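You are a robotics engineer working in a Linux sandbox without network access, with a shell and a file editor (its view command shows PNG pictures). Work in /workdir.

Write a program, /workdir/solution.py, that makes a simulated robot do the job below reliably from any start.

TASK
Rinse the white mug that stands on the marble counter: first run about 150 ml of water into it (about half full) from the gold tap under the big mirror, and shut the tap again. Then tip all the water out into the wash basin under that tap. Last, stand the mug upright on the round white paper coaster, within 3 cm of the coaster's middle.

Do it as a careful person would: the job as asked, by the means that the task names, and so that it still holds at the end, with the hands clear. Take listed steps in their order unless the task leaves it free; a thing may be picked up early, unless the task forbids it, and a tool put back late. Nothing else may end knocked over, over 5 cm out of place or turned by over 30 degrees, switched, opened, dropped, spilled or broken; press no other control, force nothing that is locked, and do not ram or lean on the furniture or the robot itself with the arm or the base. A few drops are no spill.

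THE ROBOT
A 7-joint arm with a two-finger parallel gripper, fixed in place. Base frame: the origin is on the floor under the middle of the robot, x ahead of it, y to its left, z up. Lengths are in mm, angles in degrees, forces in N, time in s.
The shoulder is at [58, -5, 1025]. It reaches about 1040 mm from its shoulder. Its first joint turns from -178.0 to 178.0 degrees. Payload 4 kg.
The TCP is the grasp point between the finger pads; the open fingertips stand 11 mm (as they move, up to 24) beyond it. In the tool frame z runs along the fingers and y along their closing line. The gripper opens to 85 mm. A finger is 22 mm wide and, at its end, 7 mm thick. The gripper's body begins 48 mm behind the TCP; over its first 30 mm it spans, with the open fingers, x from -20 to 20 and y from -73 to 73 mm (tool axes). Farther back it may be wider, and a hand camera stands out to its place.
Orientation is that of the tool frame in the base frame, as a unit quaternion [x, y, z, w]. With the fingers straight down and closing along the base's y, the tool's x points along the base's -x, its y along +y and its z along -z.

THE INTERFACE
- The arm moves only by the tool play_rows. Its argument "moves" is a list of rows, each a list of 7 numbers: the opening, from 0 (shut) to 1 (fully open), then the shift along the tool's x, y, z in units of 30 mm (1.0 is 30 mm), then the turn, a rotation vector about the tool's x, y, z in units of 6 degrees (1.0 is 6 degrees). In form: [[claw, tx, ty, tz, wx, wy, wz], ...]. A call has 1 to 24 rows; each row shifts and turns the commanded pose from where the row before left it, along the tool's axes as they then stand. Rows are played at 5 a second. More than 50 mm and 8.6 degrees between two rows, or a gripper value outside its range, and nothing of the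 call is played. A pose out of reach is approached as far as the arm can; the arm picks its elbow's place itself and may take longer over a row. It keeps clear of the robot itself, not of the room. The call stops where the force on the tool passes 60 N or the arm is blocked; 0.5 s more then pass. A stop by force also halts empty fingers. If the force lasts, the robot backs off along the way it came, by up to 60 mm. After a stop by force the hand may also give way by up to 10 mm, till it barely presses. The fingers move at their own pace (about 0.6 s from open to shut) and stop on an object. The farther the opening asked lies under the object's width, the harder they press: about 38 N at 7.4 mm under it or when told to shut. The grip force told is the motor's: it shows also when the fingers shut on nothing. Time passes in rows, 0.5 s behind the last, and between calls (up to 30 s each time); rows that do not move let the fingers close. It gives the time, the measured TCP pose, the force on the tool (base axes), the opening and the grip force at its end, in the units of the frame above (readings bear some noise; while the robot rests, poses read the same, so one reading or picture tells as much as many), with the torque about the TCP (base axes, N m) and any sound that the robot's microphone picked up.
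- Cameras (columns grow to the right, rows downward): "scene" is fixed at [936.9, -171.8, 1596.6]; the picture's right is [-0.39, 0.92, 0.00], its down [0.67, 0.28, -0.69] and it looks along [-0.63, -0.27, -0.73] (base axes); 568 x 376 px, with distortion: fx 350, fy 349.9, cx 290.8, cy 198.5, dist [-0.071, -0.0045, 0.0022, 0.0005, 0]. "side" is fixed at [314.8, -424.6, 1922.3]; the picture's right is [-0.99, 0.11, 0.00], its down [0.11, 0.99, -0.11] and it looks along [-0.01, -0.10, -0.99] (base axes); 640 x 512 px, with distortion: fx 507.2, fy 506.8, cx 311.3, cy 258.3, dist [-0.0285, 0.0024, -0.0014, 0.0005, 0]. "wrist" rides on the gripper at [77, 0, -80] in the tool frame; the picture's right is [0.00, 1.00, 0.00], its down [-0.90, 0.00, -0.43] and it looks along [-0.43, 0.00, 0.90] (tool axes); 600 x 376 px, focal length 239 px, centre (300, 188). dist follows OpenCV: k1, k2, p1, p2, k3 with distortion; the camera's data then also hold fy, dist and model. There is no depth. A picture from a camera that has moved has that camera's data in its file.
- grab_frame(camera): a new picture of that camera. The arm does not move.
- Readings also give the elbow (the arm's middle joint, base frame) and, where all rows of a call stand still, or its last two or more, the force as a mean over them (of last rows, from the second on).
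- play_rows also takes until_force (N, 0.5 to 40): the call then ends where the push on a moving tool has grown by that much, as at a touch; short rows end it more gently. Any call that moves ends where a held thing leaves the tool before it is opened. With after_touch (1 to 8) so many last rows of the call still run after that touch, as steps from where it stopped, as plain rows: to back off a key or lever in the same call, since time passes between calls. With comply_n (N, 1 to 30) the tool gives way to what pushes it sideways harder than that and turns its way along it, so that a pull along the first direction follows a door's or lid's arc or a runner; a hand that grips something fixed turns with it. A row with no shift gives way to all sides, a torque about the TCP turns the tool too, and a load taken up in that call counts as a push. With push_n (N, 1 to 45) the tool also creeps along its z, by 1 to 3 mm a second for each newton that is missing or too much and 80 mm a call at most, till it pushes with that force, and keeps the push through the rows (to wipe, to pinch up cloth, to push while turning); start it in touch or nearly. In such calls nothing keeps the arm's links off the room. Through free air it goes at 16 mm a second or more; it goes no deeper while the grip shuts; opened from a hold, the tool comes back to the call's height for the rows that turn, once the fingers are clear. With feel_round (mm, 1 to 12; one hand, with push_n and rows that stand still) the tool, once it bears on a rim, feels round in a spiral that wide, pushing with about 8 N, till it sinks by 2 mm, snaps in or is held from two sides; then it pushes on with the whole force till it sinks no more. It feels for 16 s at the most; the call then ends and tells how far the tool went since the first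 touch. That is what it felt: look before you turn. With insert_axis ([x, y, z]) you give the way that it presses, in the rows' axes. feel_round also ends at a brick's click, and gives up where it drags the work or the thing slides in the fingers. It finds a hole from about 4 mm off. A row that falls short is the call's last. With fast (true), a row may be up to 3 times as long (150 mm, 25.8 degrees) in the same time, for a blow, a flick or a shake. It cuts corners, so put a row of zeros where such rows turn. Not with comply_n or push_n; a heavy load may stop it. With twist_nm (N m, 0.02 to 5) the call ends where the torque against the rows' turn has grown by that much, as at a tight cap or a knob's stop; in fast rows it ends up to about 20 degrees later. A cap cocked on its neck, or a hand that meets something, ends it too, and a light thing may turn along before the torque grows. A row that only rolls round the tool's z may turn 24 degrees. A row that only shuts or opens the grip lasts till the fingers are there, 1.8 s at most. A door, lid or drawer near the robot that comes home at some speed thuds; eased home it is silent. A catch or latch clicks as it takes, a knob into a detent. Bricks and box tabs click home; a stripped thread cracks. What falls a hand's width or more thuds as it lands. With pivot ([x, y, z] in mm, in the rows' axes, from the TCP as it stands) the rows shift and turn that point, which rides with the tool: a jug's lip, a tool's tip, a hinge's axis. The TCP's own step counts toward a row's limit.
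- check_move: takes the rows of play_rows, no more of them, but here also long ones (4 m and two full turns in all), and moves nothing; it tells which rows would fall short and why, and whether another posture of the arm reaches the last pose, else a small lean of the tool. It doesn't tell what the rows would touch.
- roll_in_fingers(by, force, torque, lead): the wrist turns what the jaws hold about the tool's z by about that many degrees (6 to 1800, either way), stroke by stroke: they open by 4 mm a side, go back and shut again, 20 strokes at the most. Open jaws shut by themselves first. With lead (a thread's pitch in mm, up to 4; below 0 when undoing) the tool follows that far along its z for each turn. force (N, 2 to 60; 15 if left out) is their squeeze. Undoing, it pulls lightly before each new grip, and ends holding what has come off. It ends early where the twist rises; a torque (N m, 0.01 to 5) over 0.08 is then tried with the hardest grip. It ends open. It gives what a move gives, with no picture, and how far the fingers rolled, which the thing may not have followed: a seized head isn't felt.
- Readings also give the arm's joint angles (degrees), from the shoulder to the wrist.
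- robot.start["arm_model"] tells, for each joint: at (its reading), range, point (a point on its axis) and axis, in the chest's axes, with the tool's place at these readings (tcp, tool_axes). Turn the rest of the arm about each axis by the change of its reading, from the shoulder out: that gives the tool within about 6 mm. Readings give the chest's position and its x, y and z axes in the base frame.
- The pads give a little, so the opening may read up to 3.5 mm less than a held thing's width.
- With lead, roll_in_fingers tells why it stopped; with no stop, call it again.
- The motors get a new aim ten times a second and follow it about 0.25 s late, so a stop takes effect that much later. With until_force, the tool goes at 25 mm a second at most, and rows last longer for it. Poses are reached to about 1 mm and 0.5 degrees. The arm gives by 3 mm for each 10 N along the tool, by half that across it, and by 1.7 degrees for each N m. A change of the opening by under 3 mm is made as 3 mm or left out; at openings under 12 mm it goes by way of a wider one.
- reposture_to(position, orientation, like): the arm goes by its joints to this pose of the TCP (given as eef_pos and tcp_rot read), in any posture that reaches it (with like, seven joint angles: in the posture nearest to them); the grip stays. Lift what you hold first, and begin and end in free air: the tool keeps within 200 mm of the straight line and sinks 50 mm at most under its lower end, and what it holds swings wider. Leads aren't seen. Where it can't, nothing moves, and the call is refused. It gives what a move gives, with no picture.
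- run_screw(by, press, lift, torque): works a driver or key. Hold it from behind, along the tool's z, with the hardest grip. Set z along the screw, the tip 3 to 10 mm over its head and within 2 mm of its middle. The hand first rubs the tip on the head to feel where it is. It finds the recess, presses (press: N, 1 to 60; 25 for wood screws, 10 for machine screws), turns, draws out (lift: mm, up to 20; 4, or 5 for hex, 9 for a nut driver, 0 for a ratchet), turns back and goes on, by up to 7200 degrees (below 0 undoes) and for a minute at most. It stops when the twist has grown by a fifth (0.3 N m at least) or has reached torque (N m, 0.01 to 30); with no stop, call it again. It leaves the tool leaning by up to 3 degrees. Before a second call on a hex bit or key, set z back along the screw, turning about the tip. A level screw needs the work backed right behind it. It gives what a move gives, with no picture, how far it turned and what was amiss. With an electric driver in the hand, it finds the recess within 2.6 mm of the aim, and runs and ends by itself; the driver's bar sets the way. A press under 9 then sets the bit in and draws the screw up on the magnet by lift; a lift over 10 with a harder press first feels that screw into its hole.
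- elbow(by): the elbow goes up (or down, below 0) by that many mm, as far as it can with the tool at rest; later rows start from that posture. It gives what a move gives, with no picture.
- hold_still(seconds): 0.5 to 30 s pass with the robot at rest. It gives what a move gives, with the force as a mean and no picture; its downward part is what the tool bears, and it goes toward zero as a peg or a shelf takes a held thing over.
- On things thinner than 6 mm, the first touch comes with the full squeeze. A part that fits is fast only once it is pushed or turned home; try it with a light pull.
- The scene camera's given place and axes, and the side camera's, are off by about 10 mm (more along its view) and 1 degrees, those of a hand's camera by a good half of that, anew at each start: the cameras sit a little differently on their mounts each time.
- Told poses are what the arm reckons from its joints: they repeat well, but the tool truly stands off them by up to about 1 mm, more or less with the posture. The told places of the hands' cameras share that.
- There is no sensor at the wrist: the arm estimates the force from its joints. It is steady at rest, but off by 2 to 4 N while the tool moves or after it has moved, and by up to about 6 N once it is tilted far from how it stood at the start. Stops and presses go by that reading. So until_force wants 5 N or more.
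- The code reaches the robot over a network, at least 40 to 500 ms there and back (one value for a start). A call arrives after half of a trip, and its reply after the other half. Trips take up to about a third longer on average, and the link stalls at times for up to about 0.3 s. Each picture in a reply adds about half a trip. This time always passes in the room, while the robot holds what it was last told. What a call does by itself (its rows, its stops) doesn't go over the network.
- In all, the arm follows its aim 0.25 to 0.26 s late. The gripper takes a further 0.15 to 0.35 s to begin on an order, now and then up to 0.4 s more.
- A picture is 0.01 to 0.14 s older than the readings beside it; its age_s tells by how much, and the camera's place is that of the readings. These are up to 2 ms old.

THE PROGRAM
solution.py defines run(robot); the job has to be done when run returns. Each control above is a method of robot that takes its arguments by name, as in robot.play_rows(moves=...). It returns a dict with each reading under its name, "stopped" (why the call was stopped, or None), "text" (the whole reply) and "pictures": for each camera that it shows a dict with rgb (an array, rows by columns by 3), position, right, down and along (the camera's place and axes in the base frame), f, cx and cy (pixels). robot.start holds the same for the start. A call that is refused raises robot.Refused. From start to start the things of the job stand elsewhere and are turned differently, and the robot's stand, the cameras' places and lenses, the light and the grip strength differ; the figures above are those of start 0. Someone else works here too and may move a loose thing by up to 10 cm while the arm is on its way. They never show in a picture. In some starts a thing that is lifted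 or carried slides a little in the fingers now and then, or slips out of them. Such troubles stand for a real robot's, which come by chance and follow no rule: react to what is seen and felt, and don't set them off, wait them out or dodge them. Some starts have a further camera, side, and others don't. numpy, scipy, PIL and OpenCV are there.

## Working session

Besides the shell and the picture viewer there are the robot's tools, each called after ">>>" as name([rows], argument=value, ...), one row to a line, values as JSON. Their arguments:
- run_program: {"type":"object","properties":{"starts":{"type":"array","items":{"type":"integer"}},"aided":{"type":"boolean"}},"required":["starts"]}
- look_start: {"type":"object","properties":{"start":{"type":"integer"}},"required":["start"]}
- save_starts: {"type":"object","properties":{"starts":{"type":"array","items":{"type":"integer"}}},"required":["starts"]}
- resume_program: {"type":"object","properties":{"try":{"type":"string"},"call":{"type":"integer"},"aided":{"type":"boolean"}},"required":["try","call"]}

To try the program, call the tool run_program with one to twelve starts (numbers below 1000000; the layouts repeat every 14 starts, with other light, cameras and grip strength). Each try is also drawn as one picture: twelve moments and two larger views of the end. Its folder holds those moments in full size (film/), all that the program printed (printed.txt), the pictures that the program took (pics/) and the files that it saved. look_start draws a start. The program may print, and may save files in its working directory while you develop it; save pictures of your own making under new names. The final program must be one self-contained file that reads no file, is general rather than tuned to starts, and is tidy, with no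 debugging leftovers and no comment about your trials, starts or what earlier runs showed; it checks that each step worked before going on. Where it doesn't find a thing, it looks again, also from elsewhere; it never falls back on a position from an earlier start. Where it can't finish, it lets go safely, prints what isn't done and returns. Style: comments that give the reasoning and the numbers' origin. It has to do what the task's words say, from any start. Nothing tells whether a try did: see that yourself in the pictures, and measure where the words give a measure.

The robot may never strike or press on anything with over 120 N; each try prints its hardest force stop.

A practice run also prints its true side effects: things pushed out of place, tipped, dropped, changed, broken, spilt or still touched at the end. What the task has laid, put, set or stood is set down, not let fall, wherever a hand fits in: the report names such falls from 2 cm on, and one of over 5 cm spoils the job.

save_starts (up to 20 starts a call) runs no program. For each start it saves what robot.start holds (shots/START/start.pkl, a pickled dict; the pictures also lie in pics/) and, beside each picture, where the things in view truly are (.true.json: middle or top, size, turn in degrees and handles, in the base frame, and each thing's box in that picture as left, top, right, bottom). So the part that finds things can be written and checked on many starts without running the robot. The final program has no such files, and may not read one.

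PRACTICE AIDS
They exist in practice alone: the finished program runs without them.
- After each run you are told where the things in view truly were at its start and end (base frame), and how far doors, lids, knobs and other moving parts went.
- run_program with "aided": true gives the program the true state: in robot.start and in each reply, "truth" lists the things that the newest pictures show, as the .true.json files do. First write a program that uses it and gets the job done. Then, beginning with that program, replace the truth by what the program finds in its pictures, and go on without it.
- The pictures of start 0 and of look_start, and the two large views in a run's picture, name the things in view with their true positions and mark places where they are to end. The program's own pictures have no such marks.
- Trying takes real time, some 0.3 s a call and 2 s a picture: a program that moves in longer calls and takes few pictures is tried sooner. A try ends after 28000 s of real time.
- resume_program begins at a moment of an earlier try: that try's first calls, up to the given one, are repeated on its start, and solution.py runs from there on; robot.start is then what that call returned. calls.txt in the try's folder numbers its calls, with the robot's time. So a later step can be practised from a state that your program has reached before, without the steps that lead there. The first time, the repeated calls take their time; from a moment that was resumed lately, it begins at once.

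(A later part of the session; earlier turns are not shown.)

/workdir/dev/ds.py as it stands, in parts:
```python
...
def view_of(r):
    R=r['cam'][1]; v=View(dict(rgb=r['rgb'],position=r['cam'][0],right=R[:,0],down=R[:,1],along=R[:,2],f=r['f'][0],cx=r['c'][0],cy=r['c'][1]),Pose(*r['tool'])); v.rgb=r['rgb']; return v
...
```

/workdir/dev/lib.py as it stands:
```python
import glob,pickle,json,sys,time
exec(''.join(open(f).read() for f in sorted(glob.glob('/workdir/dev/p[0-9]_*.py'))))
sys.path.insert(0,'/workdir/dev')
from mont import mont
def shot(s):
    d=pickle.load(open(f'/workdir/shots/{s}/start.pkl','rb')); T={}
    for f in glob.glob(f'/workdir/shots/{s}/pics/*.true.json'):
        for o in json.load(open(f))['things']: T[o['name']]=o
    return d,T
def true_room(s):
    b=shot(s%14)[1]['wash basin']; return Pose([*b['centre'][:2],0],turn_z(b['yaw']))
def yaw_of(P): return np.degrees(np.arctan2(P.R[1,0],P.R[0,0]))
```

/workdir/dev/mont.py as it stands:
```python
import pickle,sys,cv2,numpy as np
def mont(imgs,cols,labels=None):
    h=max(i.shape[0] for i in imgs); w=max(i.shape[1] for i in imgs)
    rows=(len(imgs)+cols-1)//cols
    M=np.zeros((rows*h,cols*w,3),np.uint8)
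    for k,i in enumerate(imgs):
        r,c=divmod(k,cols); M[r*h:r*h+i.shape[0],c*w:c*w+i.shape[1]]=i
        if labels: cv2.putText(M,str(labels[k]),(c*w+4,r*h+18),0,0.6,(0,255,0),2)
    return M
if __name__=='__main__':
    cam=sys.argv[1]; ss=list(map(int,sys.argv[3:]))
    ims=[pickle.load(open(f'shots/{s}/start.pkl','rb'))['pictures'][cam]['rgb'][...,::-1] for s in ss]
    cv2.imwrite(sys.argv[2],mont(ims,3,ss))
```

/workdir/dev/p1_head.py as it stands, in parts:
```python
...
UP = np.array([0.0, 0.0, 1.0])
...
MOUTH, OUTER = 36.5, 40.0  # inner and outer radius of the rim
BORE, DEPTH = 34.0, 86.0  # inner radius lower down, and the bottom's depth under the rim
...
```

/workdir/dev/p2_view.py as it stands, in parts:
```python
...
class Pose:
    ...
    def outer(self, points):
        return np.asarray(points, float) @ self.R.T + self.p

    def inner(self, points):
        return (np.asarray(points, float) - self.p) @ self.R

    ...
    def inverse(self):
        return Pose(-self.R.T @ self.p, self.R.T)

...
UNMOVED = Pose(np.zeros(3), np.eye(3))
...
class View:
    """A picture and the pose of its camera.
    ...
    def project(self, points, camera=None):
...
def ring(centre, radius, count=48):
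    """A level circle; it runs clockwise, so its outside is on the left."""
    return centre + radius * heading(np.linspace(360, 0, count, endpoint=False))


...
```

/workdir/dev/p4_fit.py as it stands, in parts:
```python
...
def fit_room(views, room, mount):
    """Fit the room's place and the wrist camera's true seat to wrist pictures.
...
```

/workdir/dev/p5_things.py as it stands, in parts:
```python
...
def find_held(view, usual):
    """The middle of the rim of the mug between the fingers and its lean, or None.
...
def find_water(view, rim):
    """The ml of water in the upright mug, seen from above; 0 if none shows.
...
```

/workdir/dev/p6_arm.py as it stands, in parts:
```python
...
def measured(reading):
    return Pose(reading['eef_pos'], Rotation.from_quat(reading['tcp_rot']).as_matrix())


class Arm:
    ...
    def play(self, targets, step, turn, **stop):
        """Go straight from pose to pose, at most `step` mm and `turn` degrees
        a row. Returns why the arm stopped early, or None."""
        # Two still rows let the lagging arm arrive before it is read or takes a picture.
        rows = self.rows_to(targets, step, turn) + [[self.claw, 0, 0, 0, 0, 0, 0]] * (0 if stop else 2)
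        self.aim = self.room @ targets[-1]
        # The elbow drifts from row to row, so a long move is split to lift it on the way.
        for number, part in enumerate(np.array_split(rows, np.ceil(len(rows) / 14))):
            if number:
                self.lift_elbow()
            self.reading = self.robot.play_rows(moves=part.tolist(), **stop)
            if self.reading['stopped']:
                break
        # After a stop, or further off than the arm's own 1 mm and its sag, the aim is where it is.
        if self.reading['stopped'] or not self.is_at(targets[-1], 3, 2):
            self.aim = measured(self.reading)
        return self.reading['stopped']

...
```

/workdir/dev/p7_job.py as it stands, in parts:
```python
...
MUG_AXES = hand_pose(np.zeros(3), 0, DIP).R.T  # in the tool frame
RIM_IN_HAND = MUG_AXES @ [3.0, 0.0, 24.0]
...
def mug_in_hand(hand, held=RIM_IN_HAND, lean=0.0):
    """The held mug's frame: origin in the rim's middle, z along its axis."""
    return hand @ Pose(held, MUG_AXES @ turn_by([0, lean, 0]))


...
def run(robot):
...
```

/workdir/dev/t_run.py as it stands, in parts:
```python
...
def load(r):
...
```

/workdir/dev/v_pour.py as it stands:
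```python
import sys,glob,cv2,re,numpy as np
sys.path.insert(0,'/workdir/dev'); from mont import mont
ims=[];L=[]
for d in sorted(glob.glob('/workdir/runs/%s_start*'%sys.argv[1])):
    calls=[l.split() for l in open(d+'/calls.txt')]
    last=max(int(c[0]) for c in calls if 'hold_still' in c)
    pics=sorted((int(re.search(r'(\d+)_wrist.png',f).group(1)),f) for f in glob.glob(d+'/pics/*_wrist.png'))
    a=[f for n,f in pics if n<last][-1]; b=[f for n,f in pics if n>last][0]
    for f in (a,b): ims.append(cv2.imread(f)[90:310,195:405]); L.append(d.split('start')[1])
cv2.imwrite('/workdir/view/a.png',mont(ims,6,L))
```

View /workdir/view/a.png

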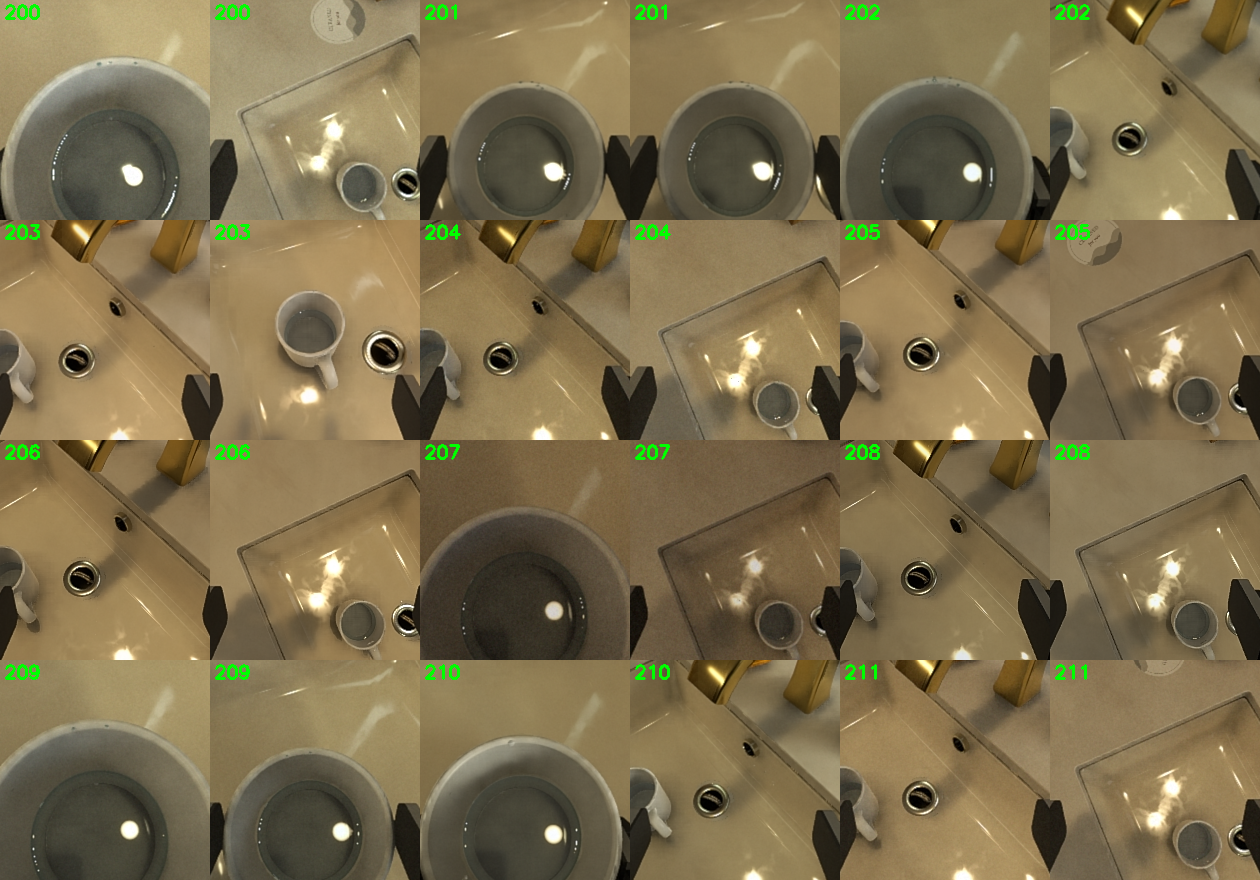

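```bash
cd /workdir && sed -i 's/^    a=\[f for n,f in pics if n<last\]/    pics=[(n-k,f) for k,(n,f) in enumerate(pics)]\n    a=[f for n,f in pics if n<last]/; s/\[90:310,195:405\]/[130:350,195:405]/' dev/v_pour.py && python3 dev/v_pour.py 036
```

```text
(no output)
```

View /workdir/view/a.png

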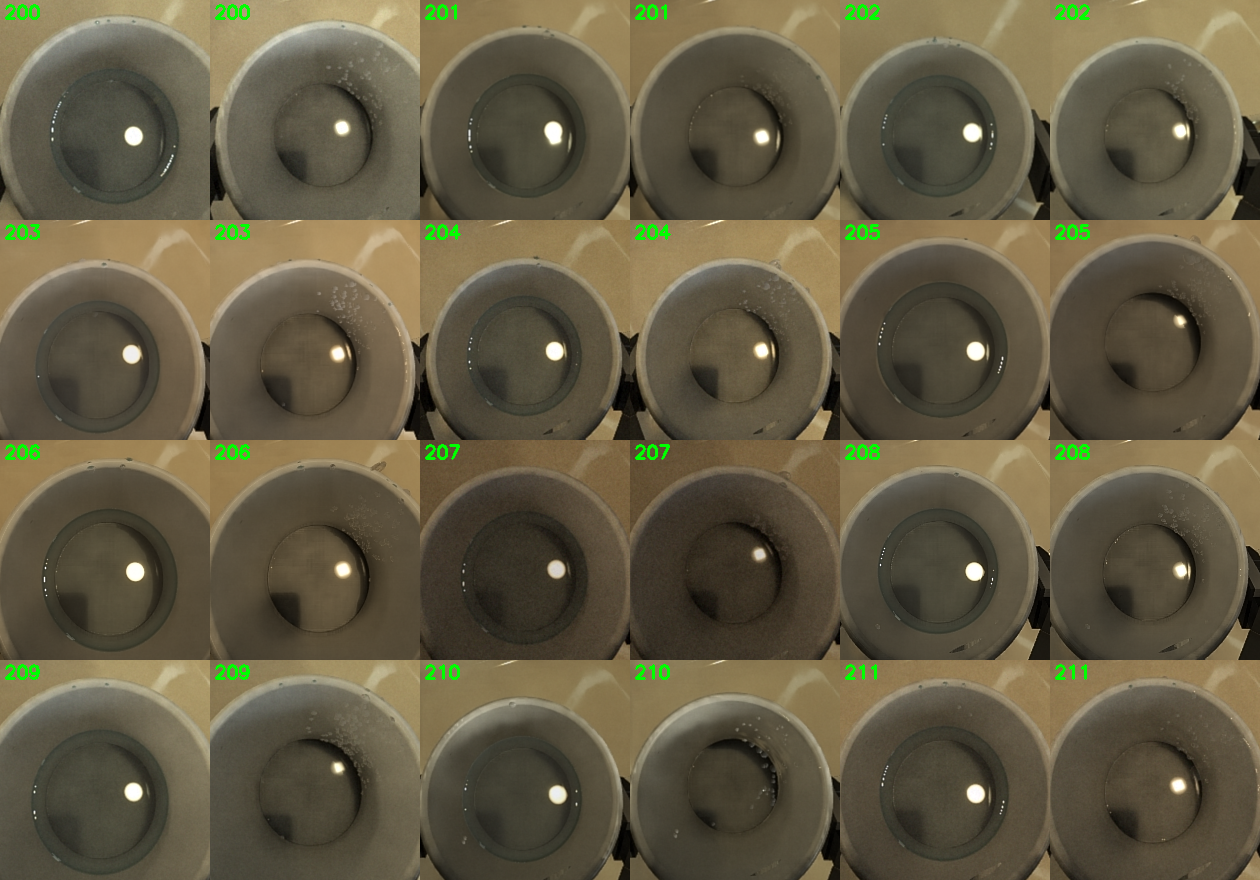

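>>> run_program(starts=[212,213,214,215,216,217,218,219,220,221,222,223])

```text
start 212: the program ran to its end; ended at 234 s after 118 calls; force stops 0; side effects: none; picture: runs/037_start212/film.png
truly, at the start (base frame, mm): mug middle [515.0, 567.0, 867.0], turned -90.0 degrees; wash basin middle [674.0, 221.0, 601.0], turned -90.0 degrees; right coaster top [595.0, 692.0, 820.0], turned -127.0 degrees
truly, at the end (base frame, mm): mug middle [598.0, 677.0, 868.0], turned -84.0 degrees; wash basin middle [674.0, 221.0, 601.0], turned -90.0 degrees; right coaster top [595.0, 692.0, 820.0], turned -127.0 degrees; paper coaster middle [595.0, 692.0, 820.0], turned -147.0 degrees; polishing cloth middle [821.0, 692.0, 919.0], its own corners [[912.0, 799.0, 921.0], [914.0, 584.0, 921.0], [909.0, 579.0, 918.0], [949.0, 821.0, 918.0]], 54% lying open; drinking glass middle [546.0, 870.0, 864.0], turned -90.0 degrees; bamboo box drawer middle [802.0, 704.0, 853.0], slid to 0.0 (shut 0.0, open 150.0)
truly, parts that move: bamboo box drawer slides from 0 (shut) to 150 (open) mm: 0 at the start, 0 to 0 on the way, 0 at the end; basin tap knob turns from 0 (shut) to 90 (open) degrees: 0 at the start, 0 to 18.4 on the way, 0 at the end; wash basin stopper turns from 0 (shut) to 90 (open) degrees: 90 at the start, 90 to 90 on the way, 90 at the end
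Trying again, as the mug was moved.
The mug holds about 152 ml and the tap is shut.
The mug is rinsed and stands on the coaster.

start 213: the program ran to its end; ended at 216 s after 117 calls; force stops 0; side effects: none; picture: runs/037_start213/film.png
truly, at the start (base frame, mm): mug middle [643.0, -325.0, 867.0], turned 180.0 degrees; wash basin middle [271.0, -574.0, 601.0], turned -180.0 degrees; right coaster top [752.0, -493.0, 820.0], turned -22.0 degrees
truly, at the end (base frame, mm): mug middle [737.0, -494.0, 868.0], turned -175.0 degrees; wash basin middle [271.0, -574.0, 601.0], turned -180.0 degrees; right coaster top [752.0, -493.0, 820.0], turned -22.0 degrees; paper coaster middle [752.0, -493.0, 820.0], turned -42.0 degrees; polishing cloth middle [742.0, -721.0, 919.0], its own corners [[849.0, -812.0, 921.0], [635.0, -814.0, 921.0], [630.0, -809.0, 918.0], [872.0, -849.0, 918.0]], 54% lying open; drinking glass middle [920.0, -334.0, 864.0], turned 180.0 degrees; bamboo box drawer middle [755.0, -702.0, 853.0], slid to 0.0 (shut 0.0, open 150.0)
truly, parts that move: basin tap knob turns from 0 (shut) to 90 (open) degrees: 0 at the start, 0 to 18.6 on the way, -0 at the end; bamboo box drawer slides from 0 (shut) to 150 (open) mm: 0 at the start, 0 to 0 on the way, 0 at the end; wash basin stopper turns from 0 (shut) to 90 (open) degrees: 90 at the start, 90 to 90 on the way, 90 at the end
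The mug holds about 143 ml and the tap is shut.
The mug is rinsed and stands on the coaster.

start 214: the program ran to its end; ended at 228 s after 113 calls; force stops 0; side effects: none; picture: runs/037_start214/film.png
truly, at the start (base frame, mm): mug middle [726.0, -500.0, 867.0], turned 180.0 degrees; wash basin middle [271.0, -674.0, 601.0], turned 180.0 degrees; right coaster top [608.0, -643.0, 820.0], turned 1.0 degrees
truly, at the end (base frame, mm): mug middle [593.0, -644.0, 868.0], turned -180.0 degrees; wash basin middle [271.0, -674.0, 601.0], turned 180.0 degrees; right coaster top [608.0, -643.0, 820.0], turned 1.0 degrees; paper coaster middle [608.0, -643.0, 820.0], turned -20.0 degrees; soap dish middle [420.0, -825.0, 826.0], turned 162.0 degrees; guest soap middle [422.0, -834.0, 835.0], turned -150.0 degrees
truly, parts that move: basin tap knob turns from 0 (shut) to 90 (open) degrees: 0 at the start, 0 to 18.6 on the way, 0 at the end; bamboo box drawer slides from 0 (shut) to 150 (open) mm: 0 at the start, 0 to 0 on the way, 0 at the end; wash basin stopper turns from 0 (shut) to 90 (open) degrees: 90 at the start, 90 to 90 on the way, 90 at the end
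The mug holds about 149 ml and the tap is shut.
The mug is rinsed and stands on the coaster.

start 215: the program ran to its end; ended at 248 s after 111 calls; force stops 0; side effects: none; picture: runs/037_start215/film.png
truly, at the start (base frame, mm): mug middle [624.0, -493.0, 867.0], turned 180.0 degrees; wash basin middle [221.0, -674.0, 601.0], turned 180.0 degrees; right coaster top [647.0, -593.0, 820.0], turned -163.0 degrees
truly, at the end (base frame, mm): mug middle [633.0, -597.0, 868.0], turned -176.0 degrees; wash basin middle [221.0, -674.0, 601.0], turned 180.0 degrees; right coaster top [647.0, -593.0, 820.0], turned -163.0 degrees; paper coaster middle [647.0, -593.0, 820.0], turned 176.0 degrees; polishing cloth middle [692.0, -821.0, 919.0], its own corners [[799.0, -913.0, 921.0], [584.0, -914.0, 921.0], [579.0, -910.0, 918.0], [821.0, -949.0, 918.0]], 54% lying open
truly, parts that move: bamboo box drawer slides from 0 (shut) to 150 (open) mm: 0 at the start, 0 to 0 on the way, 0 at the end; basin tap knob turns from 0 (shut) to 90 (open) degrees: 0 at the start, 0 to 18.3 on the way, -0 at the end; wash basin stopper turns from 0 (shut) to 90 (open) degrees: 90 at the start, 90 to 90 on the way, 90 at the end
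The mug holds about 154 ml and the tap is shut.
The mug is rinsed and stands on the coaster.

start 216: the program ran to its end; ended at 466 s after 241 calls; force stops 0; side effects: none; picture: runs/037_start216/film.png
truly, at the start (base frame, mm): mug middle [684.0, -480.0, 867.0], turned 180.0 degrees; wash basin middle [221.0, -674.0, 601.0], turned -180.0 degrees; right coaster top [576.0, -648.0, 820.0], turned -87.0 degrees
truly, at the end (base frame, mm): mug middle [563.0, -643.0, 868.0], turned 160.0 degrees; wash basin middle [221.0, -674.0, 601.0], turned -180.0 degrees; right coaster top [576.0, -648.0, 820.0], turned -87.0 degrees; paper coaster middle [576.0, -648.0, 820.0], turned -108.0 degrees; soap dish middle [370.0, -825.0, 826.0], turned 162.0 degrees; guest soap middle [372.0, -834.0, 835.0], turned -150.0 degrees
truly, parts that move: bamboo box drawer slides from 0 (shut) to 150 (open) mm: 0 at the start, 0 to 0 on the way, 0 at the end; basin tap knob turns from 0 (shut) to 90 (open) degrees: 0 at the start, 0 to 18.5 on the way, 0.1 at the end; wash basin stopper turns from 0 (shut) to 90 (open) degrees: 90 at the start, 90 to 90 on the way, 90 at the end; left cleaning cupboard door turns from 0 (shut) to 100 (open) degrees: 0 at the start, 0 to 0 on the way, 0 at the end; top narrow drawer slides from 0 (shut) to 360 (open) mm: 0 at the start, 0 to 0 on the way, 0 at the end
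Trying again, as the mug is not where it was.
Trying again, as the mug is not where it was.
Trying again, as the mug slipped out of the fingers.
The mug holds about 150 ml and the tap is shut.
The mug is rinsed and stands on the coaster.

start 217: the program ran to its end; ended at 252 s after 118 calls; force stops 0; side effects: none; picture: runs/037_start217/film.png
truly, at the start (base frame, mm): mug middle [840.0, -237.0, 867.0], turned 180.0 degrees; wash basin middle [321.0, -574.0, 601.0], turned 180.0 degrees; right coaster top [754.0, -412.0, 820.0], turned 166.0 degrees
truly, at the end (base frame, mm): mug middle [737.0, -416.0, 868.0], turned -175.0 degrees; wash basin middle [321.0, -574.0, 601.0], turned 180.0 degrees; right coaster top [754.0, -412.0, 820.0], turned 166.0 degrees; paper coaster middle [754.0, -412.0, 820.0], turned 146.0 degrees
truly, parts that move: bamboo box drawer slides from 0 (shut) to 150 (open) mm: 0 at the start, 0 to 0 on the way, 0 at the end; basin tap knob turns from 0 (shut) to 90 (open) degrees: 0 at the start, 0 to 18.7 on the way, 0.1 at the end; wash basin stopper turns from 0 (shut) to 90 (open) degrees: 90 at the start, 90 to 90 on the way, 90 at the end; top supply drawer slides from 0 (shut) to 360 (open) mm: 0 at the start, 0 to 0 on the way, 0 at the end
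The mug holds about 151 ml and the tap is shut.
The mug is rinsed and stands on the coaster.

start 218: the program ran to its end; ended at 452 s after 217 calls; force stops 0; side effects: none; picture: runs/037_start218/film.png
truly, at the start (base frame, mm): mug middle [531.0, 231.0, 867.0], turned -90.0 degrees; wash basin middle [574.0, -79.0, 601.0], turned -90.0 degrees; right coaster top [442.0, 464.0, 820.0], turned 22.0 degrees; paper coaster middle [442.0, 464.0, 820.0], turned 2.0 degrees; drinking glass middle [390.0, 617.0, 864.0], turned -90.0 degrees
truly, at the end (base frame, mm): mug middle [433.0, 454.0, 868.0], turned -136.0 degrees; wash basin middle [574.0, -79.0, 601.0], turned -90.0 degrees; right coaster top [442.0, 464.0, 820.0], turned 22.0 degrees; paper coaster middle [442.0, 464.0, 820.0], turned 2.0 degrees; polishing cloth middle [721.0, 392.0, 919.0], its own corners [[812.0, 499.0, 921.0], [814.0, 284.0, 921.0], [809.0, 279.0, 918.0], [849.0, 521.0, 918.0]], 54% lying open; drinking glass middle [390.0, 617.0, 864.0], turned -90.0 degrees; bamboo box drawer middle [702.0, 404.0, 853.0], slid to 0.0 (shut 0.0, open 150.0)
truly, parts that move: bamboo box drawer slides from 0 (shut) to 150 (open) mm: 0 at the start, 0 to 0 on the way, 0 at the end; basin tap knob turns from 0 (shut) to 90 (open) degrees: 0 at the start, 0 to 19.1 on the way, 0 at the end; wash basin stopper turns from 0 (shut) to 90 (open) degrees: 90 at the start, 90 to 90 on the way, 90 at the end
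Trying again, as the mug slipped out of the fingers.
Trying again, as the mug had to be pushed clear.
The mug holds about 152 ml and the tap is shut.
The mug is rinsed and stands on the coaster.

start 219: the program ran to its end; ended at 223 s after 113 calls; force stops 0; side effects: none; picture: runs/037_start219/film.png
truly, at the start (base frame, mm): mug middle [672.0, -608.0, 867.0], turned 180.0 degrees; wash basin middle [271.0, -674.0, 601.0], turned 180.0 degrees; right coaster top [658.0, -501.0, 820.0], turned -45.0 degrees
truly, at the end (base frame, mm): mug middle [644.0, -502.0, 868.0], turned -179.0 degrees; wash basin middle [271.0, -674.0, 601.0], turned 180.0 degrees; right coaster top [658.0, -501.0, 820.0], turned -45.0 degrees; paper coaster middle [658.0, -501.0, 820.0], turned -65.0 degrees
truly, parts that move: basin tap knob turns from 0 (shut) to 90 (open) degrees: 0 at the start, 0 to 18.4 on the way, -0 at the end; bamboo box drawer slides from 0 (shut) to 150 (open) mm: 0 at the start, 0 to 0 on the way, 0 at the end; wash basin stopper turns from 0 (shut) to 90 (open) degrees: 90 at the start, 90 to 90 on the way, 90 at the end
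The mug holds about 141 ml and the tap is shut.
The mug is rinsed and stands on the coaster.

start 220: the program ran to its end; ended at 275 s after 133 calls; force stops 0; side effects: none; picture: runs/037_start220/film.png
truly, at the start (base frame, mm): mug middle [535.0, -354.0, 867.0], turned 180.0 degrees; wash basin middle [171.0, -624.0, 601.0], turned 180.0 degrees; right coaster top [669.0, -486.0, 820.0], turned -170.0 degrees; hair slide middle [-398.0, -420.0, 840.0], turned 83.0 degrees
truly, at the end (base frame, mm): mug middle [652.0, -491.0, 868.0], turned -174.0 degrees; wash basin middle [171.0, -624.0, 601.0], turned 180.0 degrees; right coaster top [669.0, -486.0, 820.0], turned -170.0 degrees; paper coaster middle [669.0, -486.0, 820.0], turned 169.0 degrees; polishing cloth middle [642.0, -771.0, 919.0], its own corners [[749.0, -863.0, 921.0], [534.0, -864.0, 921.0], [529.0, -859.0, 918.0], [771.0, -899.0, 918.0]], 54% lying open; bamboo box drawer middle [654.0, -752.0, 853.0], slid to 0.0 (shut 0.0, open 150.0); drinking glass middle [866.0, -440.0, 864.0], turned 180.0 degrees
truly, parts that move: bamboo box drawer slides from 0 (shut) to 150 (open) mm: 0 at the start, 0 to 0 on the way, 0 at the end; basin tap knob turns from 0 (shut) to 90 (open) degrees: 0 at the start, 0 to 18.7 on the way, 0.1 at the end; wash basin stopper turns from 0 (shut) to 90 (open) degrees: 90 at the start, 90 to 90 on the way, 90 at the end
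The mug holds about 158 ml and the tap is shut.
The mug is rinsed and stands on the coaster.

start 221: the program ran to its end; ended at 254 s after 135 calls; force stops 0; side effects: none; picture: runs/037_start221/film.png
truly, at the start (base frame, mm): mug middle [668.0, -293.0, 867.0], turned 180.0 degrees; wash basin middle [221.0, -624.0, 601.0], turned -180.0 degrees; right coaster top [691.0, -579.0, 820.0], turned -156.0 degrees; basin tap knob middle [110.0, -798.0, 879.0], turned to 0.0 degrees (shut 0.0, open 90.0)
truly, at the end (base frame, mm): mug middle [677.0, -583.0, 868.0], turned -174.0 degrees; wash basin middle [221.0, -624.0, 601.0], turned -180.0 degrees; right coaster top [691.0, -579.0, 820.0], turned -156.0 degrees; paper coaster middle [691.0, -579.0, 820.0], turned -177.0 degrees; polishing cloth middle [692.0, -771.0, 919.0], its own corners [[799.0, -862.0, 921.0], [585.0, -864.0, 921.0], [580.0, -859.0, 918.0], [822.0, -899.0, 918.0]], 54% lying open; bamboo box drawer middle [705.0, -752.0, 853.0], slid to 0.0 (shut 0.0, open 150.0); drinking glass middle [900.0, -440.0, 864.0], turned 180.0 degrees
truly, parts that move: basin tap knob turns from 0 (shut) to 90 (open) degrees: 0 at the start, 0 to 18.3 on the way, -0 at the end; bamboo box drawer slides from 0 (shut) to 150 (open) mm: 0 at the start, 0 to 0 on the way, 0 at the end; wash basin stopper turns from 0 (shut) to 90 (open) degrees: 90 at the start, 90 to 90 on the way, 90 at the end; top supply drawer slides from 0 (shut) to 360 (open) mm: 0 at the start, 0 to 0 on the way, 0 at the end; left cleaning cupboard door turns from 0 (shut) to 100 (open) degrees: 0 at the start, 0 to 0 on the way, 0 at the end; top narrow drawer slides from 0 (shut) to 360 (open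) mm: 0 at the start, 0 to 0 on the way, 0 at the end; mirror light button slides from 0 (shut) to 4 (open) mm: -0 at the start, -0 to -0 on the way, -0 at the end
The mug holds about 154 ml and the tap is shut.
The mug is rinsed and stands on the coaster.

start 222: the program ran to its end; ended at 216 s after 115 calls; force stops 0; side effects: none; picture: runs/037_start222/film.png
truly, at the start (base frame, mm): mug middle [413.0, 435.0, 867.0], turned -90.0 degrees; wash basin middle [624.0, 71.0, 601.0], turned -90.0 degrees; right coaster top [597.0, 583.0, 820.0], turned 21.0 degrees
truly, at the end (base frame, mm): mug middle [596.0, 567.0, 868.0], turned -99.0 degrees; wash basin middle [624.0, 71.0, 601.0], turned -90.0 degrees; right coaster top [597.0, 583.0, 820.0], turned 21.0 degrees; paper coaster middle [597.0, 583.0, 820.0], turned 0.0 degrees; drinking glass middle [488.0, 720.0, 864.0], turned -90.0 degrees; polishing cloth middle [771.0, 542.0, 919.0], its own corners [[862.0, 649.0, 921.0], [864.0, 434.0, 921.0], [859.0, 429.0, 918.0], [899.0, 671.0, 918.0]], 54% lying open; bamboo box drawer middle [752.0, 554.0, 853.0], slid to 0.0 (shut 0.0, open 150.0)
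truly, parts that move: bamboo box drawer slides from 0 (shut) to 150 (open) mm: 0 at the start, 0 to 0 on the way, 0 at the end; basin tap knob turns from 0 (shut) to 90 (open) degrees: 0 at the start, 0 to 18.4 on the way, 0 at the end; wash basin stopper turns from 0 (shut) to 90 (open) degrees: 90 at the start, 90 to 90 on the way, 90 at the end
The mug holds about 145 ml and the tap is shut.
The mug is rinsed and stands on the coaster.

start 223: the program ran to its end; ended at 414 s after 233 calls; force stops 0; side effects: none; picture: runs/037_start223/film.png
truly, at the start (base frame, mm): mug middle [643.0, -428.0, 867.0], turned 180.0 degrees; wash basin middle [221.0, -624.0, 601.0], turned 180.0 degrees; right coaster top [628.0, -571.0, 820.0], turned -92.0 degrees
truly, at the end (base frame, mm): mug middle [612.0, -573.0, 868.0], turned 180.0 degrees; wash basin middle [221.0, -624.0, 601.0], turned 180.0 degrees; right coaster top [628.0, -571.0, 820.0], turned -92.0 degrees; paper coaster middle [628.0, -571.0, 820.0], turned -113.0 degrees; polishing cloth middle [692.0, -771.0, 919.0], its own corners [[799.0, -863.0, 921.0], [584.0, -864.0, 921.0], [579.0, -860.0, 918.0], [821.0, -899.0, 918.0]], 54% lying open
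truly, parts that move: basin tap knob turns from 0 (shut) to 90 (open) degrees: 0 at the start, 0 to 18.4 on the way, -0 at the end; bamboo box drawer slides from 0 (shut) to 150 (open) mm: 0 at the start, 0 to 0 on the way, 0 at the end; wash basin stopper turns from 0 (shut) to 90 (open) degrees: 90 at the start, 90 to 90 on the way, 90 at the end
Trying again, as the mug had too much water.
The mug holds about 156 ml and the tap is shut.
The mug is rinsed and stands on the coaster.
```

```bash
cd /workdir; sed -n 40,75p runs/037_start223/calls.txt | tr '\n' ';' | sed 's/ s / /g; s/play_rows/P/g; s/hold_still/H/g'; echo; ls runs/037_start223/pics | grep wrist.png | sed 's/_wrist.png//' | tr '\n' ' '; cat > dev/v_pics.py <<'E'
import sys,glob,cv2,re,numpy as np
sys.path.insert(0,'/workdir/dev'); from mont import mont
d='/workdir/runs/'+sys.argv[1]; a,b=int(sys.argv[2]),int(sys.argv[3]); sc=float(sys.argv[4]) if len(sys.argv)>4 else .5
T={int(c[0]):c[1] for c in (l.split() for l in open(d+'/calls.txt')) if c and c[0].isdigit()}
pics=sorted((int(re.search(r'(\d+)_wrist.png',f).group(1)),f) for f in glob.glob(d+'/pics/*_wrist.png'))
sel=[(k,n-k,f) for k,(n,f) in enumerate(pics)][a:b]
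cv2.imwrite('/workdir/view/a.png',mont([cv2.resize(cv2.imread(f),None,fx=sc,fy=sc,interpolation=cv2.INTER_AREA) for _,_,f in sel],int(1260/(600*sc)),['%d c%d %ss'%(k,n,T.get(n)) for k,n,_ in sel]))
E
python3 dev/v_pics.py 037_start223 9 25
```

```text
40 83.2 H;41 84.8 H;42 86.3 H;43 87.9 H;44 89.9 H;45 91.5 P;46 93.3 P;47 96.2 P;48 97.4 P;49 97.5 grab_frame;50 99.8 P;51 101.9 P;52 103.0 P;53 104.1 P;54 104.2 grab_frame;55 107.2 P;56 109.4 P;57 110.5 P;58 111.7 P;59 111.7 grab_frame;60 114.6 P;61 116.7 P;62 117.8 P;63 118.9 P;64 119.0 grab_frame;65 120.8 P;66 122.8 P;67 125.0 P;68 127.6 reposture_to;69 130.0 P;70 132.4 P;71 133.6 P;72 137.1 P;73 138.2 P;74 139.3 P;75 141.9 P;
000 005 008 010 013 028 033 035 037 040 048 063 069 075 081 100 102 104 106 109 111 116 119 124 128 130 132 135 137 141 152 155 159 176 178 181 183 185 189 204 207 224 227 230 232 234 236 241 251 253 255 257 259 262 266 270 
```

View /workdir/view/a.png

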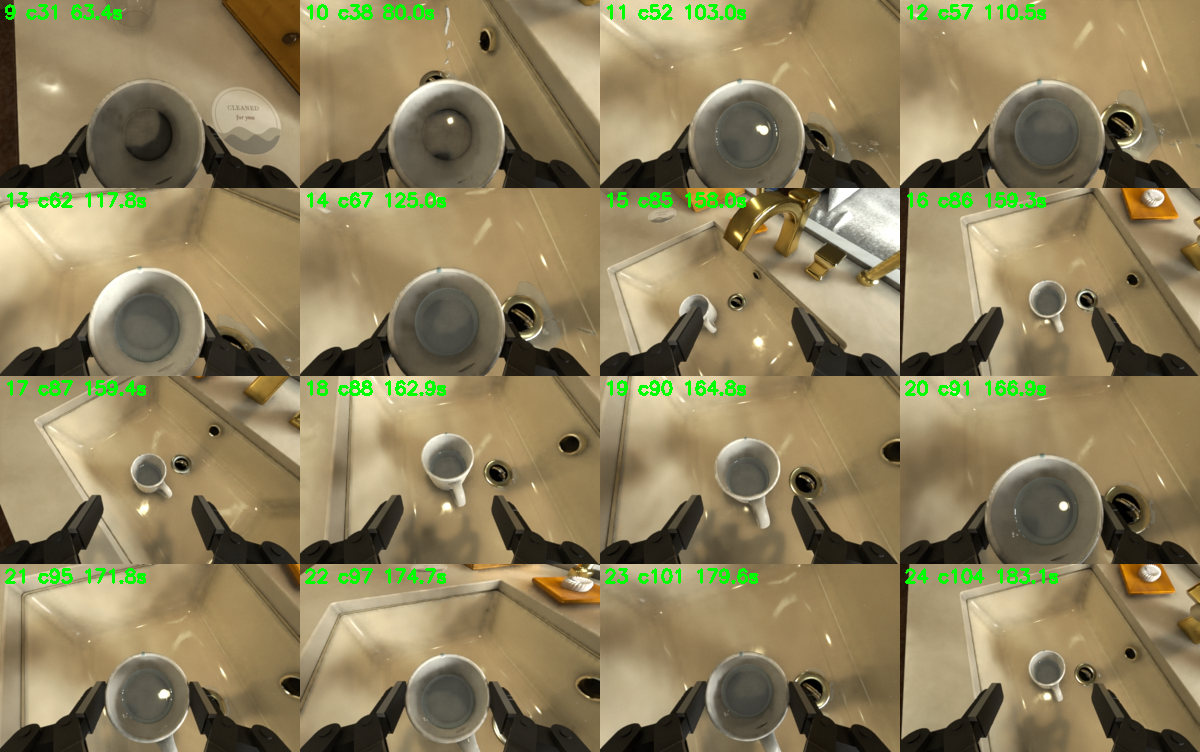

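>>> save_starts(starts=[223,216,218])

```text
shots/223: start.pkl, pics/000_scene.true.json, pics/000_wrist.true.json, pics/000_side.true.json
shots/216: start.pkl, pics/000_scene.true.json, pics/000_wrist.true.json, pics/000_side.true.json
shots/218: start.pkl, pics/000_scene.true.json, pics/000_wrist.true.json, pics/000_side.true.json
```

```bash
cd /workdir && cat > dev/t_fin.py <<'E'
from lib import *
import re,os
def load_final(run):
    """views (room frame, calibrated) of an unaided run with the clean build"""
    s=int(run.split('start')[1]); d=f'/workdir/runs/{run}/pics/'
    st=shot(s)[0]; told=measured(st).inverse()@View(st['pictures']['wrist']).camera
    V=[]
    for f in sorted(glob.glob(d+'*_wrist.png')):
        j=json.load(open(f[:-4]+'.json')); j['rgb']=cv2.imread(f)[...,::-1].copy()
        cam=View(j).camera; cam.R=Rotation.from_matrix(cam.R).as_matrix()
        v=View(j,cam@told.inverse()); v.rgb=j['rgb']; V.append(v)
    room,mount,share=fit_room(V[1:5],true_room(s),UNMOVED); print('fit',round(share,2))
    for v in V: v.camera,v.tool=room.inverse()@v.camera@mount,room.inverse()@v.tool
    return V
if __name__=='__main__':
    V=load_final(sys.argv[1])
    for k in map(int,sys.argv[2:]):
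        v=V[k]; f=find_held(v,mug_in_hand(v.tool))
        if f is None: print(k,None); continue
        print(k,'tcp',v.tool.p.round(),'dip %.0f'%-np.degrees(np.arcsin(v.tool.R[2,2])),'off',(MUG_AXES.T@(v.tool.inner(f[0])-RIM_IN_HAND)).round(1),'lean %.0f'%f[1],'water %.0f'%find_water(v,f[0]))
E
cd dev && python3 t_fin.py 037_start223 9 10 11 12 13 14 20 21 22 23 28 29 30 31 32
```

```text
fit 0.8
9 tcp [-440. -197.  891.] dip 45 off [-0.7  0.6  1.2] lean 0 water 0
10 tcp [ 97. -30. 798.] dip 45 off [-1.  -1.  -0.3] lean 0 water 0
11 tcp [ -54. -121.  786.] dip 45 off [-0.9 -0.9 -0.3] lean 0 water 138
12 tcp [ -51. -122.  759.] dip 62 off [ 7.5 -0.2 -0.8] lean 22 water 276
13 tcp [ -53. -122.  757.] dip 26 off [-3.8 -1.1  0.4] lean -14 water 0
14 tcp [ -51. -122.  758.] dip 58 off [3.1 0.8 0.4] lean 12 water 276
20 tcp [ -28. -132.  751.] dip 45 off [-0.4  1.1  1.1] lean 0 water 143
21 tcp [ -58. -131.  827.] dip 45 off [ 12.5  -0.5 -33.8] lean 23 water 162
22 tcp [ -40. -126.  814.] dip 24 off [  0.8  -0.3 -32.9] lean -14 water 274
23 tcp [ -55. -121.  787.] dip 60 off [  4.3  -0.9 -32.7] lean -4 water 163
28 tcp [ -37. -129.  752.] dip 45 off [0.1 0.2 0.4] lean 0 water 142
29 tcp [ -56. -131.  827.] dip 45 off [ 0.9 -0.6 -0.1] lean 0 water 142
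30 tcp [ -57. -132.  827.] dip 45 off [-0.4 -0.6 -0.4] lean -6 water 0
31 tcp [ -50. -121.  786.] dip 51 off [-0.4 -0.4 -0.4] lean -6 water 0
32 tcp [ -50. -122.  753.] dip 51 off [-0.4 -1.  -0.3] lean -6 water 0
```

```bash
cd /workdir; cat dev/mk_held.py dev/ds.py dev/t_held5.py; ls -la dev/held.pkl
```

```text
from t_run import *
import os
held=[];stand=[]
for d in sorted(glob.glob('/workdir/runs/0[12][0-9]_*')):
    r=os.path.basename(d)
    if r[:3]<'016' or not os.path.exists(d+'/log.pkl'): continue
    room,V=load(r); tr=open(d+'/trace.txt').read()
    for i,v in enumerate(V):
        if v.cam!='wrist' or 'mug' not in v.truth: continue
        m=true_mug(room,v.truth['mug']); loc=v.tool.inverse()@m
        pic=pickle.load(open(d+'/log.pkl','rb'))[i]['pic'] if False else None
        rec=dict(run=r,i=i,rgb=v.rgb,cam=(v.camera.p,v.camera.R),tool=(v.tool.p,v.tool.R),f=v.focal,c=v.centre,m=(m.p,m.R),tilt=v.tilt)
        if np.linalg.norm(loc.p-RIM_IN_HAND)<48 and abs(loc.p[1])<8 and (loc.R[:,2]@MUG_AXES[:,2])>0.3 and f'find_mug #{i} ' not in tr: held.append(rec)
        elif f'find_mug #{i} [' in tr:
            s=tr.split(f'find_mug #{i} [')[1].split(']')[0]; rec['rim']=np.array(s.split(),float); stand.append(rec)
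pickle.dump(held,open('held.pkl','wb')); pickle.dump(stand,open('stand.pkl','wb')); print(len(held),len(stand))
from lib import *
def view_of(r):
    R=r['cam'][1]; v=View(dict(rgb=r['rgb'],position=r['cam'][0],right=R[:,0],down=R[:,1],along=R[:,2],f=r['f'][0],cx=r['c'][0],cy=r['c'][1]),Pose(*r['tool'])); v.rgb=r['rgb']; return v
def true_held(r):
    """(forward, side, up) of the rim from nominal, pitch about closing line, side tilt"""
    loc=Pose(*r['tool']).inverse()@Pose(*r['m']); z=MUG_AXES.T@loc.R[:,2]
    return MUG_AXES.T@(loc.p-RIM_IN_HAND),np.degrees(np.arctan2(z[0],z[2])),np.degrees(np.arcsin(z[1]))
from ds import *
import sys
src=open('p5_things.py').read()
a=src.index('def mouth_votes'); b=src.index('def find_water')
import re
code=re.sub(r"if rim\[best\[0\]\] < [0-9.]+:","SC[0]=rim[best[0]]\n    if False:",src[a:b]); SC=[0]; exec(code)
if sys.argv[1]=='neg':
    S=pickle.load(open('stand.pkl','rb')); out=[]
    for r in S[::4]:
        v=view_of(r); f=find_held(v,mug_in_hand(v.tool)); out.append((SC[0],np.linalg.norm(v.tool.outer(RIM_IN_HAND)-r['m'][0]),np.linalg.norm(v.tool.inner(f[0])-RIM_IN_HAND),f[1]))
    o=np.array(out)
    for lo,hi in ((0,90),(90,130),(130,999)):
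        k=(o[:,1]>=lo)&(o[:,1]<hi); print(lo,hi,k.sum(),np.percentile(o[k,0],[5,50,95,100]).round(2),'passing pre-grip',((o[k,2]<7)&(abs(o[k,3])<12)&(o[k,0]>.45)).sum())
else:
    H=pickle.load(open('held.pkl','rb')); rows=[]
    for r in H:
        v=view_of(r); d,pitch,side=true_held(r); f=find_held(v,mug_in_hand(v.tool))
        e=MUG_AXES.T@(v.tool.R.T@(f[0]-r['m'][0])); rows.append((*e,pitch,f[1],SC[0]))
        if np.linalg.norm(e)>6 or abs(pitch-f[1])>7: print(r['run'],r['i'],'true',d.round(),round(pitch),round(side),'err',e.round(1),'lean',round(f[1]),'score %.2f'%SC[0])
    R=np.array(rows); print(len(R),'rim err rms',np.sqrt((R[:,:3]**2).mean(0)).round(2),'lean err',np.percentile(np.abs(R[:,4]-R[:,3]),[50,90,99]).round(1),'score',np.percentile(R[:,5],[0,1,5,50]).round(2))
-rw-r--r-- 1 agent agent 604977359 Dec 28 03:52 dev/held.pkl
```

>>> save_starts(starts=[200,201,202,203,204,205,206,207,208,209,210,211,212,213,214,215,217,219,220,221])

```text
shots/200: start.pkl, pics/000_scene.true.json, pics/000_wrist.true.json, pics/000_side.true.json
shots/201: start.pkl, pics/000_scene.true.json, pics/000_wrist.true.json, pics/000_side.true.json
shots/202: start.pkl, pics/000_scene.true.json, pics/000_wrist.true.json, pics/000_side.true.json
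shots/203: start.pkl, pics/000_scene.true.json, pics/000_wrist.true.json, pics/000_side.true.json
shots/204: start.pkl, pics/000_scene.true.json, pics/000_wrist.true.json, pics/000_side.true.json
shots/205: start.pkl, pics/000_scene.true.json, pics/000_wrist.true.json, pics/000_side.true.json
shots/206: start.pkl, pics/000_scene.true.json, pics/000_wrist.true.json, pics/000_side.true.json
shots/207: start.pkl, pics/000_scene.true.json, pics/000_wrist.true.json, pics/000_side.true.json
shots/208: start.pkl, pics/000_scene.true.json, pics/000_wrist.true.json, pics/000_side.true.json
shots/209: start.pkl, pics/000_scene.true.json, pics/000_wrist.true.json, pics/000_side.true.json
shots/210: start.pkl, pics/000_scene.true.json, pics/000_wrist.true.json, pics/000_side.true.json
shots/211: start.pkl, pics/000_scene.true.json, pics/000_wrist.true.json, pics/000_side.true.json
shots/212: start.pkl, pics/000_scene.true.json, pics/000_wrist.true.json, pics/000_side.true.json
shots/213: start.pkl, pics/000_scene.true.json, pics/000_wrist.true.json, pics/000_side.true.json
shots/214: start.pkl, pics/000_scene.true.json, pics/000_wrist.true.json, pics/000_side.true.json
shots/215: start.pkl, pics/000_scene.true.json, pics/000_wrist.true.json, pics/000_side.true.json
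shots/217: start.pkl, pics/000_scene.true.json, pics/000_wrist.true.json, pics/000_side.true.json
shots/219: start.pkl, pics/000_scene.true.json, pics/000_wrist.true.json, pics/000_side.true.json
shots/220: start.pkl, pics/000_scene.true.json, pics/000_wrist.true.json, pics/000_side.true.json
shots/221: start.pkl, pics/000_scene.true.json, pics/000_wrist.true.json, pics/000_side.true.json
```

```bash
cd /workdir/dev && cat > mk_fin.py <<'E'
from t_fin import *
part=int(sys.argv[1]); out=[]
for d in sorted(glob.glob('/workdir/runs/03[67]_start*'))[part::2]:
    run=os.path.basename(d); s=int(run.split('start')[1])
    if not os.path.exists(f'/workdir/shots/{s}'): continue
    V=load_final(run); txt=''
    for k,v in enumerate(V):
        if k<6 or v.tool.p[2]>960: continue
        f=find_held(v,mug_in_hand(v.tool))
        if f is None: continue
        off=MUG_AXES.T@(v.tool.inner(f[0])-RIM_IN_HAND); w=find_water(v,f[0]); dip=-np.degrees(np.arcsin(v.tool.R[2,2]))
        out.append(dict(run=run,i=k,rgb=v.rgb,cam=(v.camera.p,v.camera.R),tool=(v.tool.p,v.tool.R),f=v.focal,c=v.centre,old=(off,f[1],w),dip=dip))
        if f[1] or abs(dip-45)>2 or np.linalg.norm(off)>6: txt+=' | %d d%.0f u%.0f L%.0f w%.0f'%(k,dip,off[2],f[1],w)
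    print(run,txt,flush=True)
pickle.dump(out,open(f'fin{part}.pkl','wb'))
E
export OMP_NUM_THREADS=1; (python3 mk_fin.py 0 > /tmp/f0.txt 2>&1 & python3 mk_fin.py 1 > /tmp/f1.txt 2>&1; wait); cat /tmp/f0.txt /tmp/f1.txt | grep -v "^fit" | sort
```

```text
036_start200 
036_start201  | 15 d45 u8 L-59 w0 | 19 d45 u-37 L0 w119 | 20 d45 u-37 L0 w119 | 21 d45 u-37 L0 w126 | 26 d45 u-6 L0 w126 | 27 d45 u-6 L0 w0 | 28 d45 u-6 L0 w0 | 29 d45 u-7 L0 w0 | 30 d45 u-6 L0 w0 | 31 d45 u-6 L0 w0 | 32 d45 u-6 L0 w0 | 33 d45 u-6 L0 w0
036_start202 
036_start203 
036_start204 
036_start205  | 20 d45 u1 L-5 w0 | 21 d49 u1 L-3 w0 | 22 d45 u1 L-4 w0 | 23 d48 u1 L-4 w0 | 24 d50 u1 L0 w0
036_start206 
036_start207  | 8 d45 u-17 L-31 w0 | 24 d45 u1 L-3 w0 | 25 d48 u1 L0 w0
036_start208 
036_start209  | 15 d45 u10 L-55 w0 | 19 d45 u-37 L0 w142 | 20 d45 u-37 L0 w144 | 21 d45 u-37 L0 w149 | 27 d45 u1 L-3 w0 | 28 d45 u-5 L-5 w0 | 29 d49 u-5 L-4 w0 | 30 d49 u-5 L-5 w0 | 31 d50 u-5 L-4 w0 | 32 d49 u-14 L-8 w0 | 33 d53 u-14 L-9 w0
036_start210  | 10 d45 u-36 L0 w0 | 11 d45 u-39 L0 w0 | 12 d45 u-40 L0 w0 | 18 d45 u-6 L0 w155 | 27 d45 u0 L-6 w0 | 28 d51 u0 L-4 w0 | 29 d48 u0 L-6 w0 | 30 d51 u0 L-6 w0 | 31 d51 u0 L-4 w0 | 32 d49 u0 L-4 w0 | 33 d49 u0 L-4 w0
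036_start211 
037_start212  | 12 d45 u-7 L0 w0 | 13 d45 u-11 L0 w150 | 14 d45 u-11 L0 w151 | 22 d45 u-7 L-7 w0 | 23 d52 u-8 L-8 w0 | 24 d53 u-7 L-7 w0 | 25 d52 u-8 L-8 w0 | 26 d53 u-9 L-7 w0 | 27 d53 u-8 L-7 w0 | 28 d52 u-9 L-6 w0
037_start213  | 23 d45 u0 L-3 w0
037_start214 
037_start215 
037_start216 
037_start217  | 8 d45 u6 L-43 w0
037_start218  | 32 d45 u-2 L5 w147 | 33 d41 u-8 L5 w149 | 40 d45 u-6 L0 w152 | 41 d45 u-6 L0 w0 | 42 d45 u-6 L0 w0 | 43 d45 u-6 L0 w0 | 44 d45 u-6 L0 w0 | 46 d45 u-6 L0 w0 | 47 d45 u-7 L0 w0
037_start219  | 8 d45 u6 L-60 w0
037_start220  | 10 d45 u-12 L-4 w0 | 11 d45 u-12 L0 w0 | 12 d48 u-12 L-4 w0
037_start221  | 11 d45 u-9 L6 w153 | 12 d39 u-12 L8 w157 | 20 d45 u-2 L-12 w0 | 21 d57 u-2 L-12 w0 | 22 d56 u-2 L-11 w0 | 28 d45 u-7 L0 w0 | 29 d45 u-7 L0 w0 | 30 d45 u-7 L0 w0 | 31 d45 u-7 L0 w0 | 32 d45 u-7 L0 w0 | 33 d45 u-7 L0 w0
037_start223  | 12 d62 u-1 L22 w276 | 13 d26 u0 L-14 w0 | 14 d58 u0 L12 w276 | 21 d45 u-34 L23 w162 | 22 d24 u-33 L-14 w274 | 23 d60 u-33 L-4 w163 | 30 d45 u-0 L-6 w0 | 31 d51 u-0 L-6 w0 | 32 d51 u-0 L-6 w0 | 48 d45 u0 L-6 w0 | 49 d51 u-2 L-6 w0 | 50 d51 u-2 L-6 w0 | 51 d51 u-1 L-33 w0 | 52 d79 u-5 L-5 w0 | 53 d51 u-2 L-6 w0 | 54 d51 u-2 L-6 w0
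```

```bash
cd /workdir/dev && cat > v_223.py <<'E'
from ds import *
H=[r for p in (0,1) for r in pickle.load(open(f'fin{p}.pkl','rb'))]
ims=[];L=[]
for r in H:
    if r['run']=='037_start223' and r['i'] in (11,12,13,21,22,50,51,52):
        v=view_of(r); im=cv2.resize(r['rgb'][130:376,177:423,::-1],None,fx=1.28,fy=1.28,interpolation=cv2.INTER_CUBIC).copy()
        off,lean,_=r['old']; m=mug_in_hand(v.tool,RIM_IN_HAND+MUG_AXES@off,lean)
        for c,rad in ((0,MOUTH),(-DEPTH,BORE)):
            for p in v.project(m.outer(ring(c*UP,rad,16))): cv2.circle(im,tuple(((p-[177,130]+.5)*1.28-.5).round().astype(int).tolist()),1,(0,0,255),-1)
        ims.append(im); L.append('%d L%.0f'%(r['i'],lean))
cv2.imwrite('/workdir/view/a.png',mont(ims,4,L))
E
python3 v_223.py
```

```text
(no output)
```

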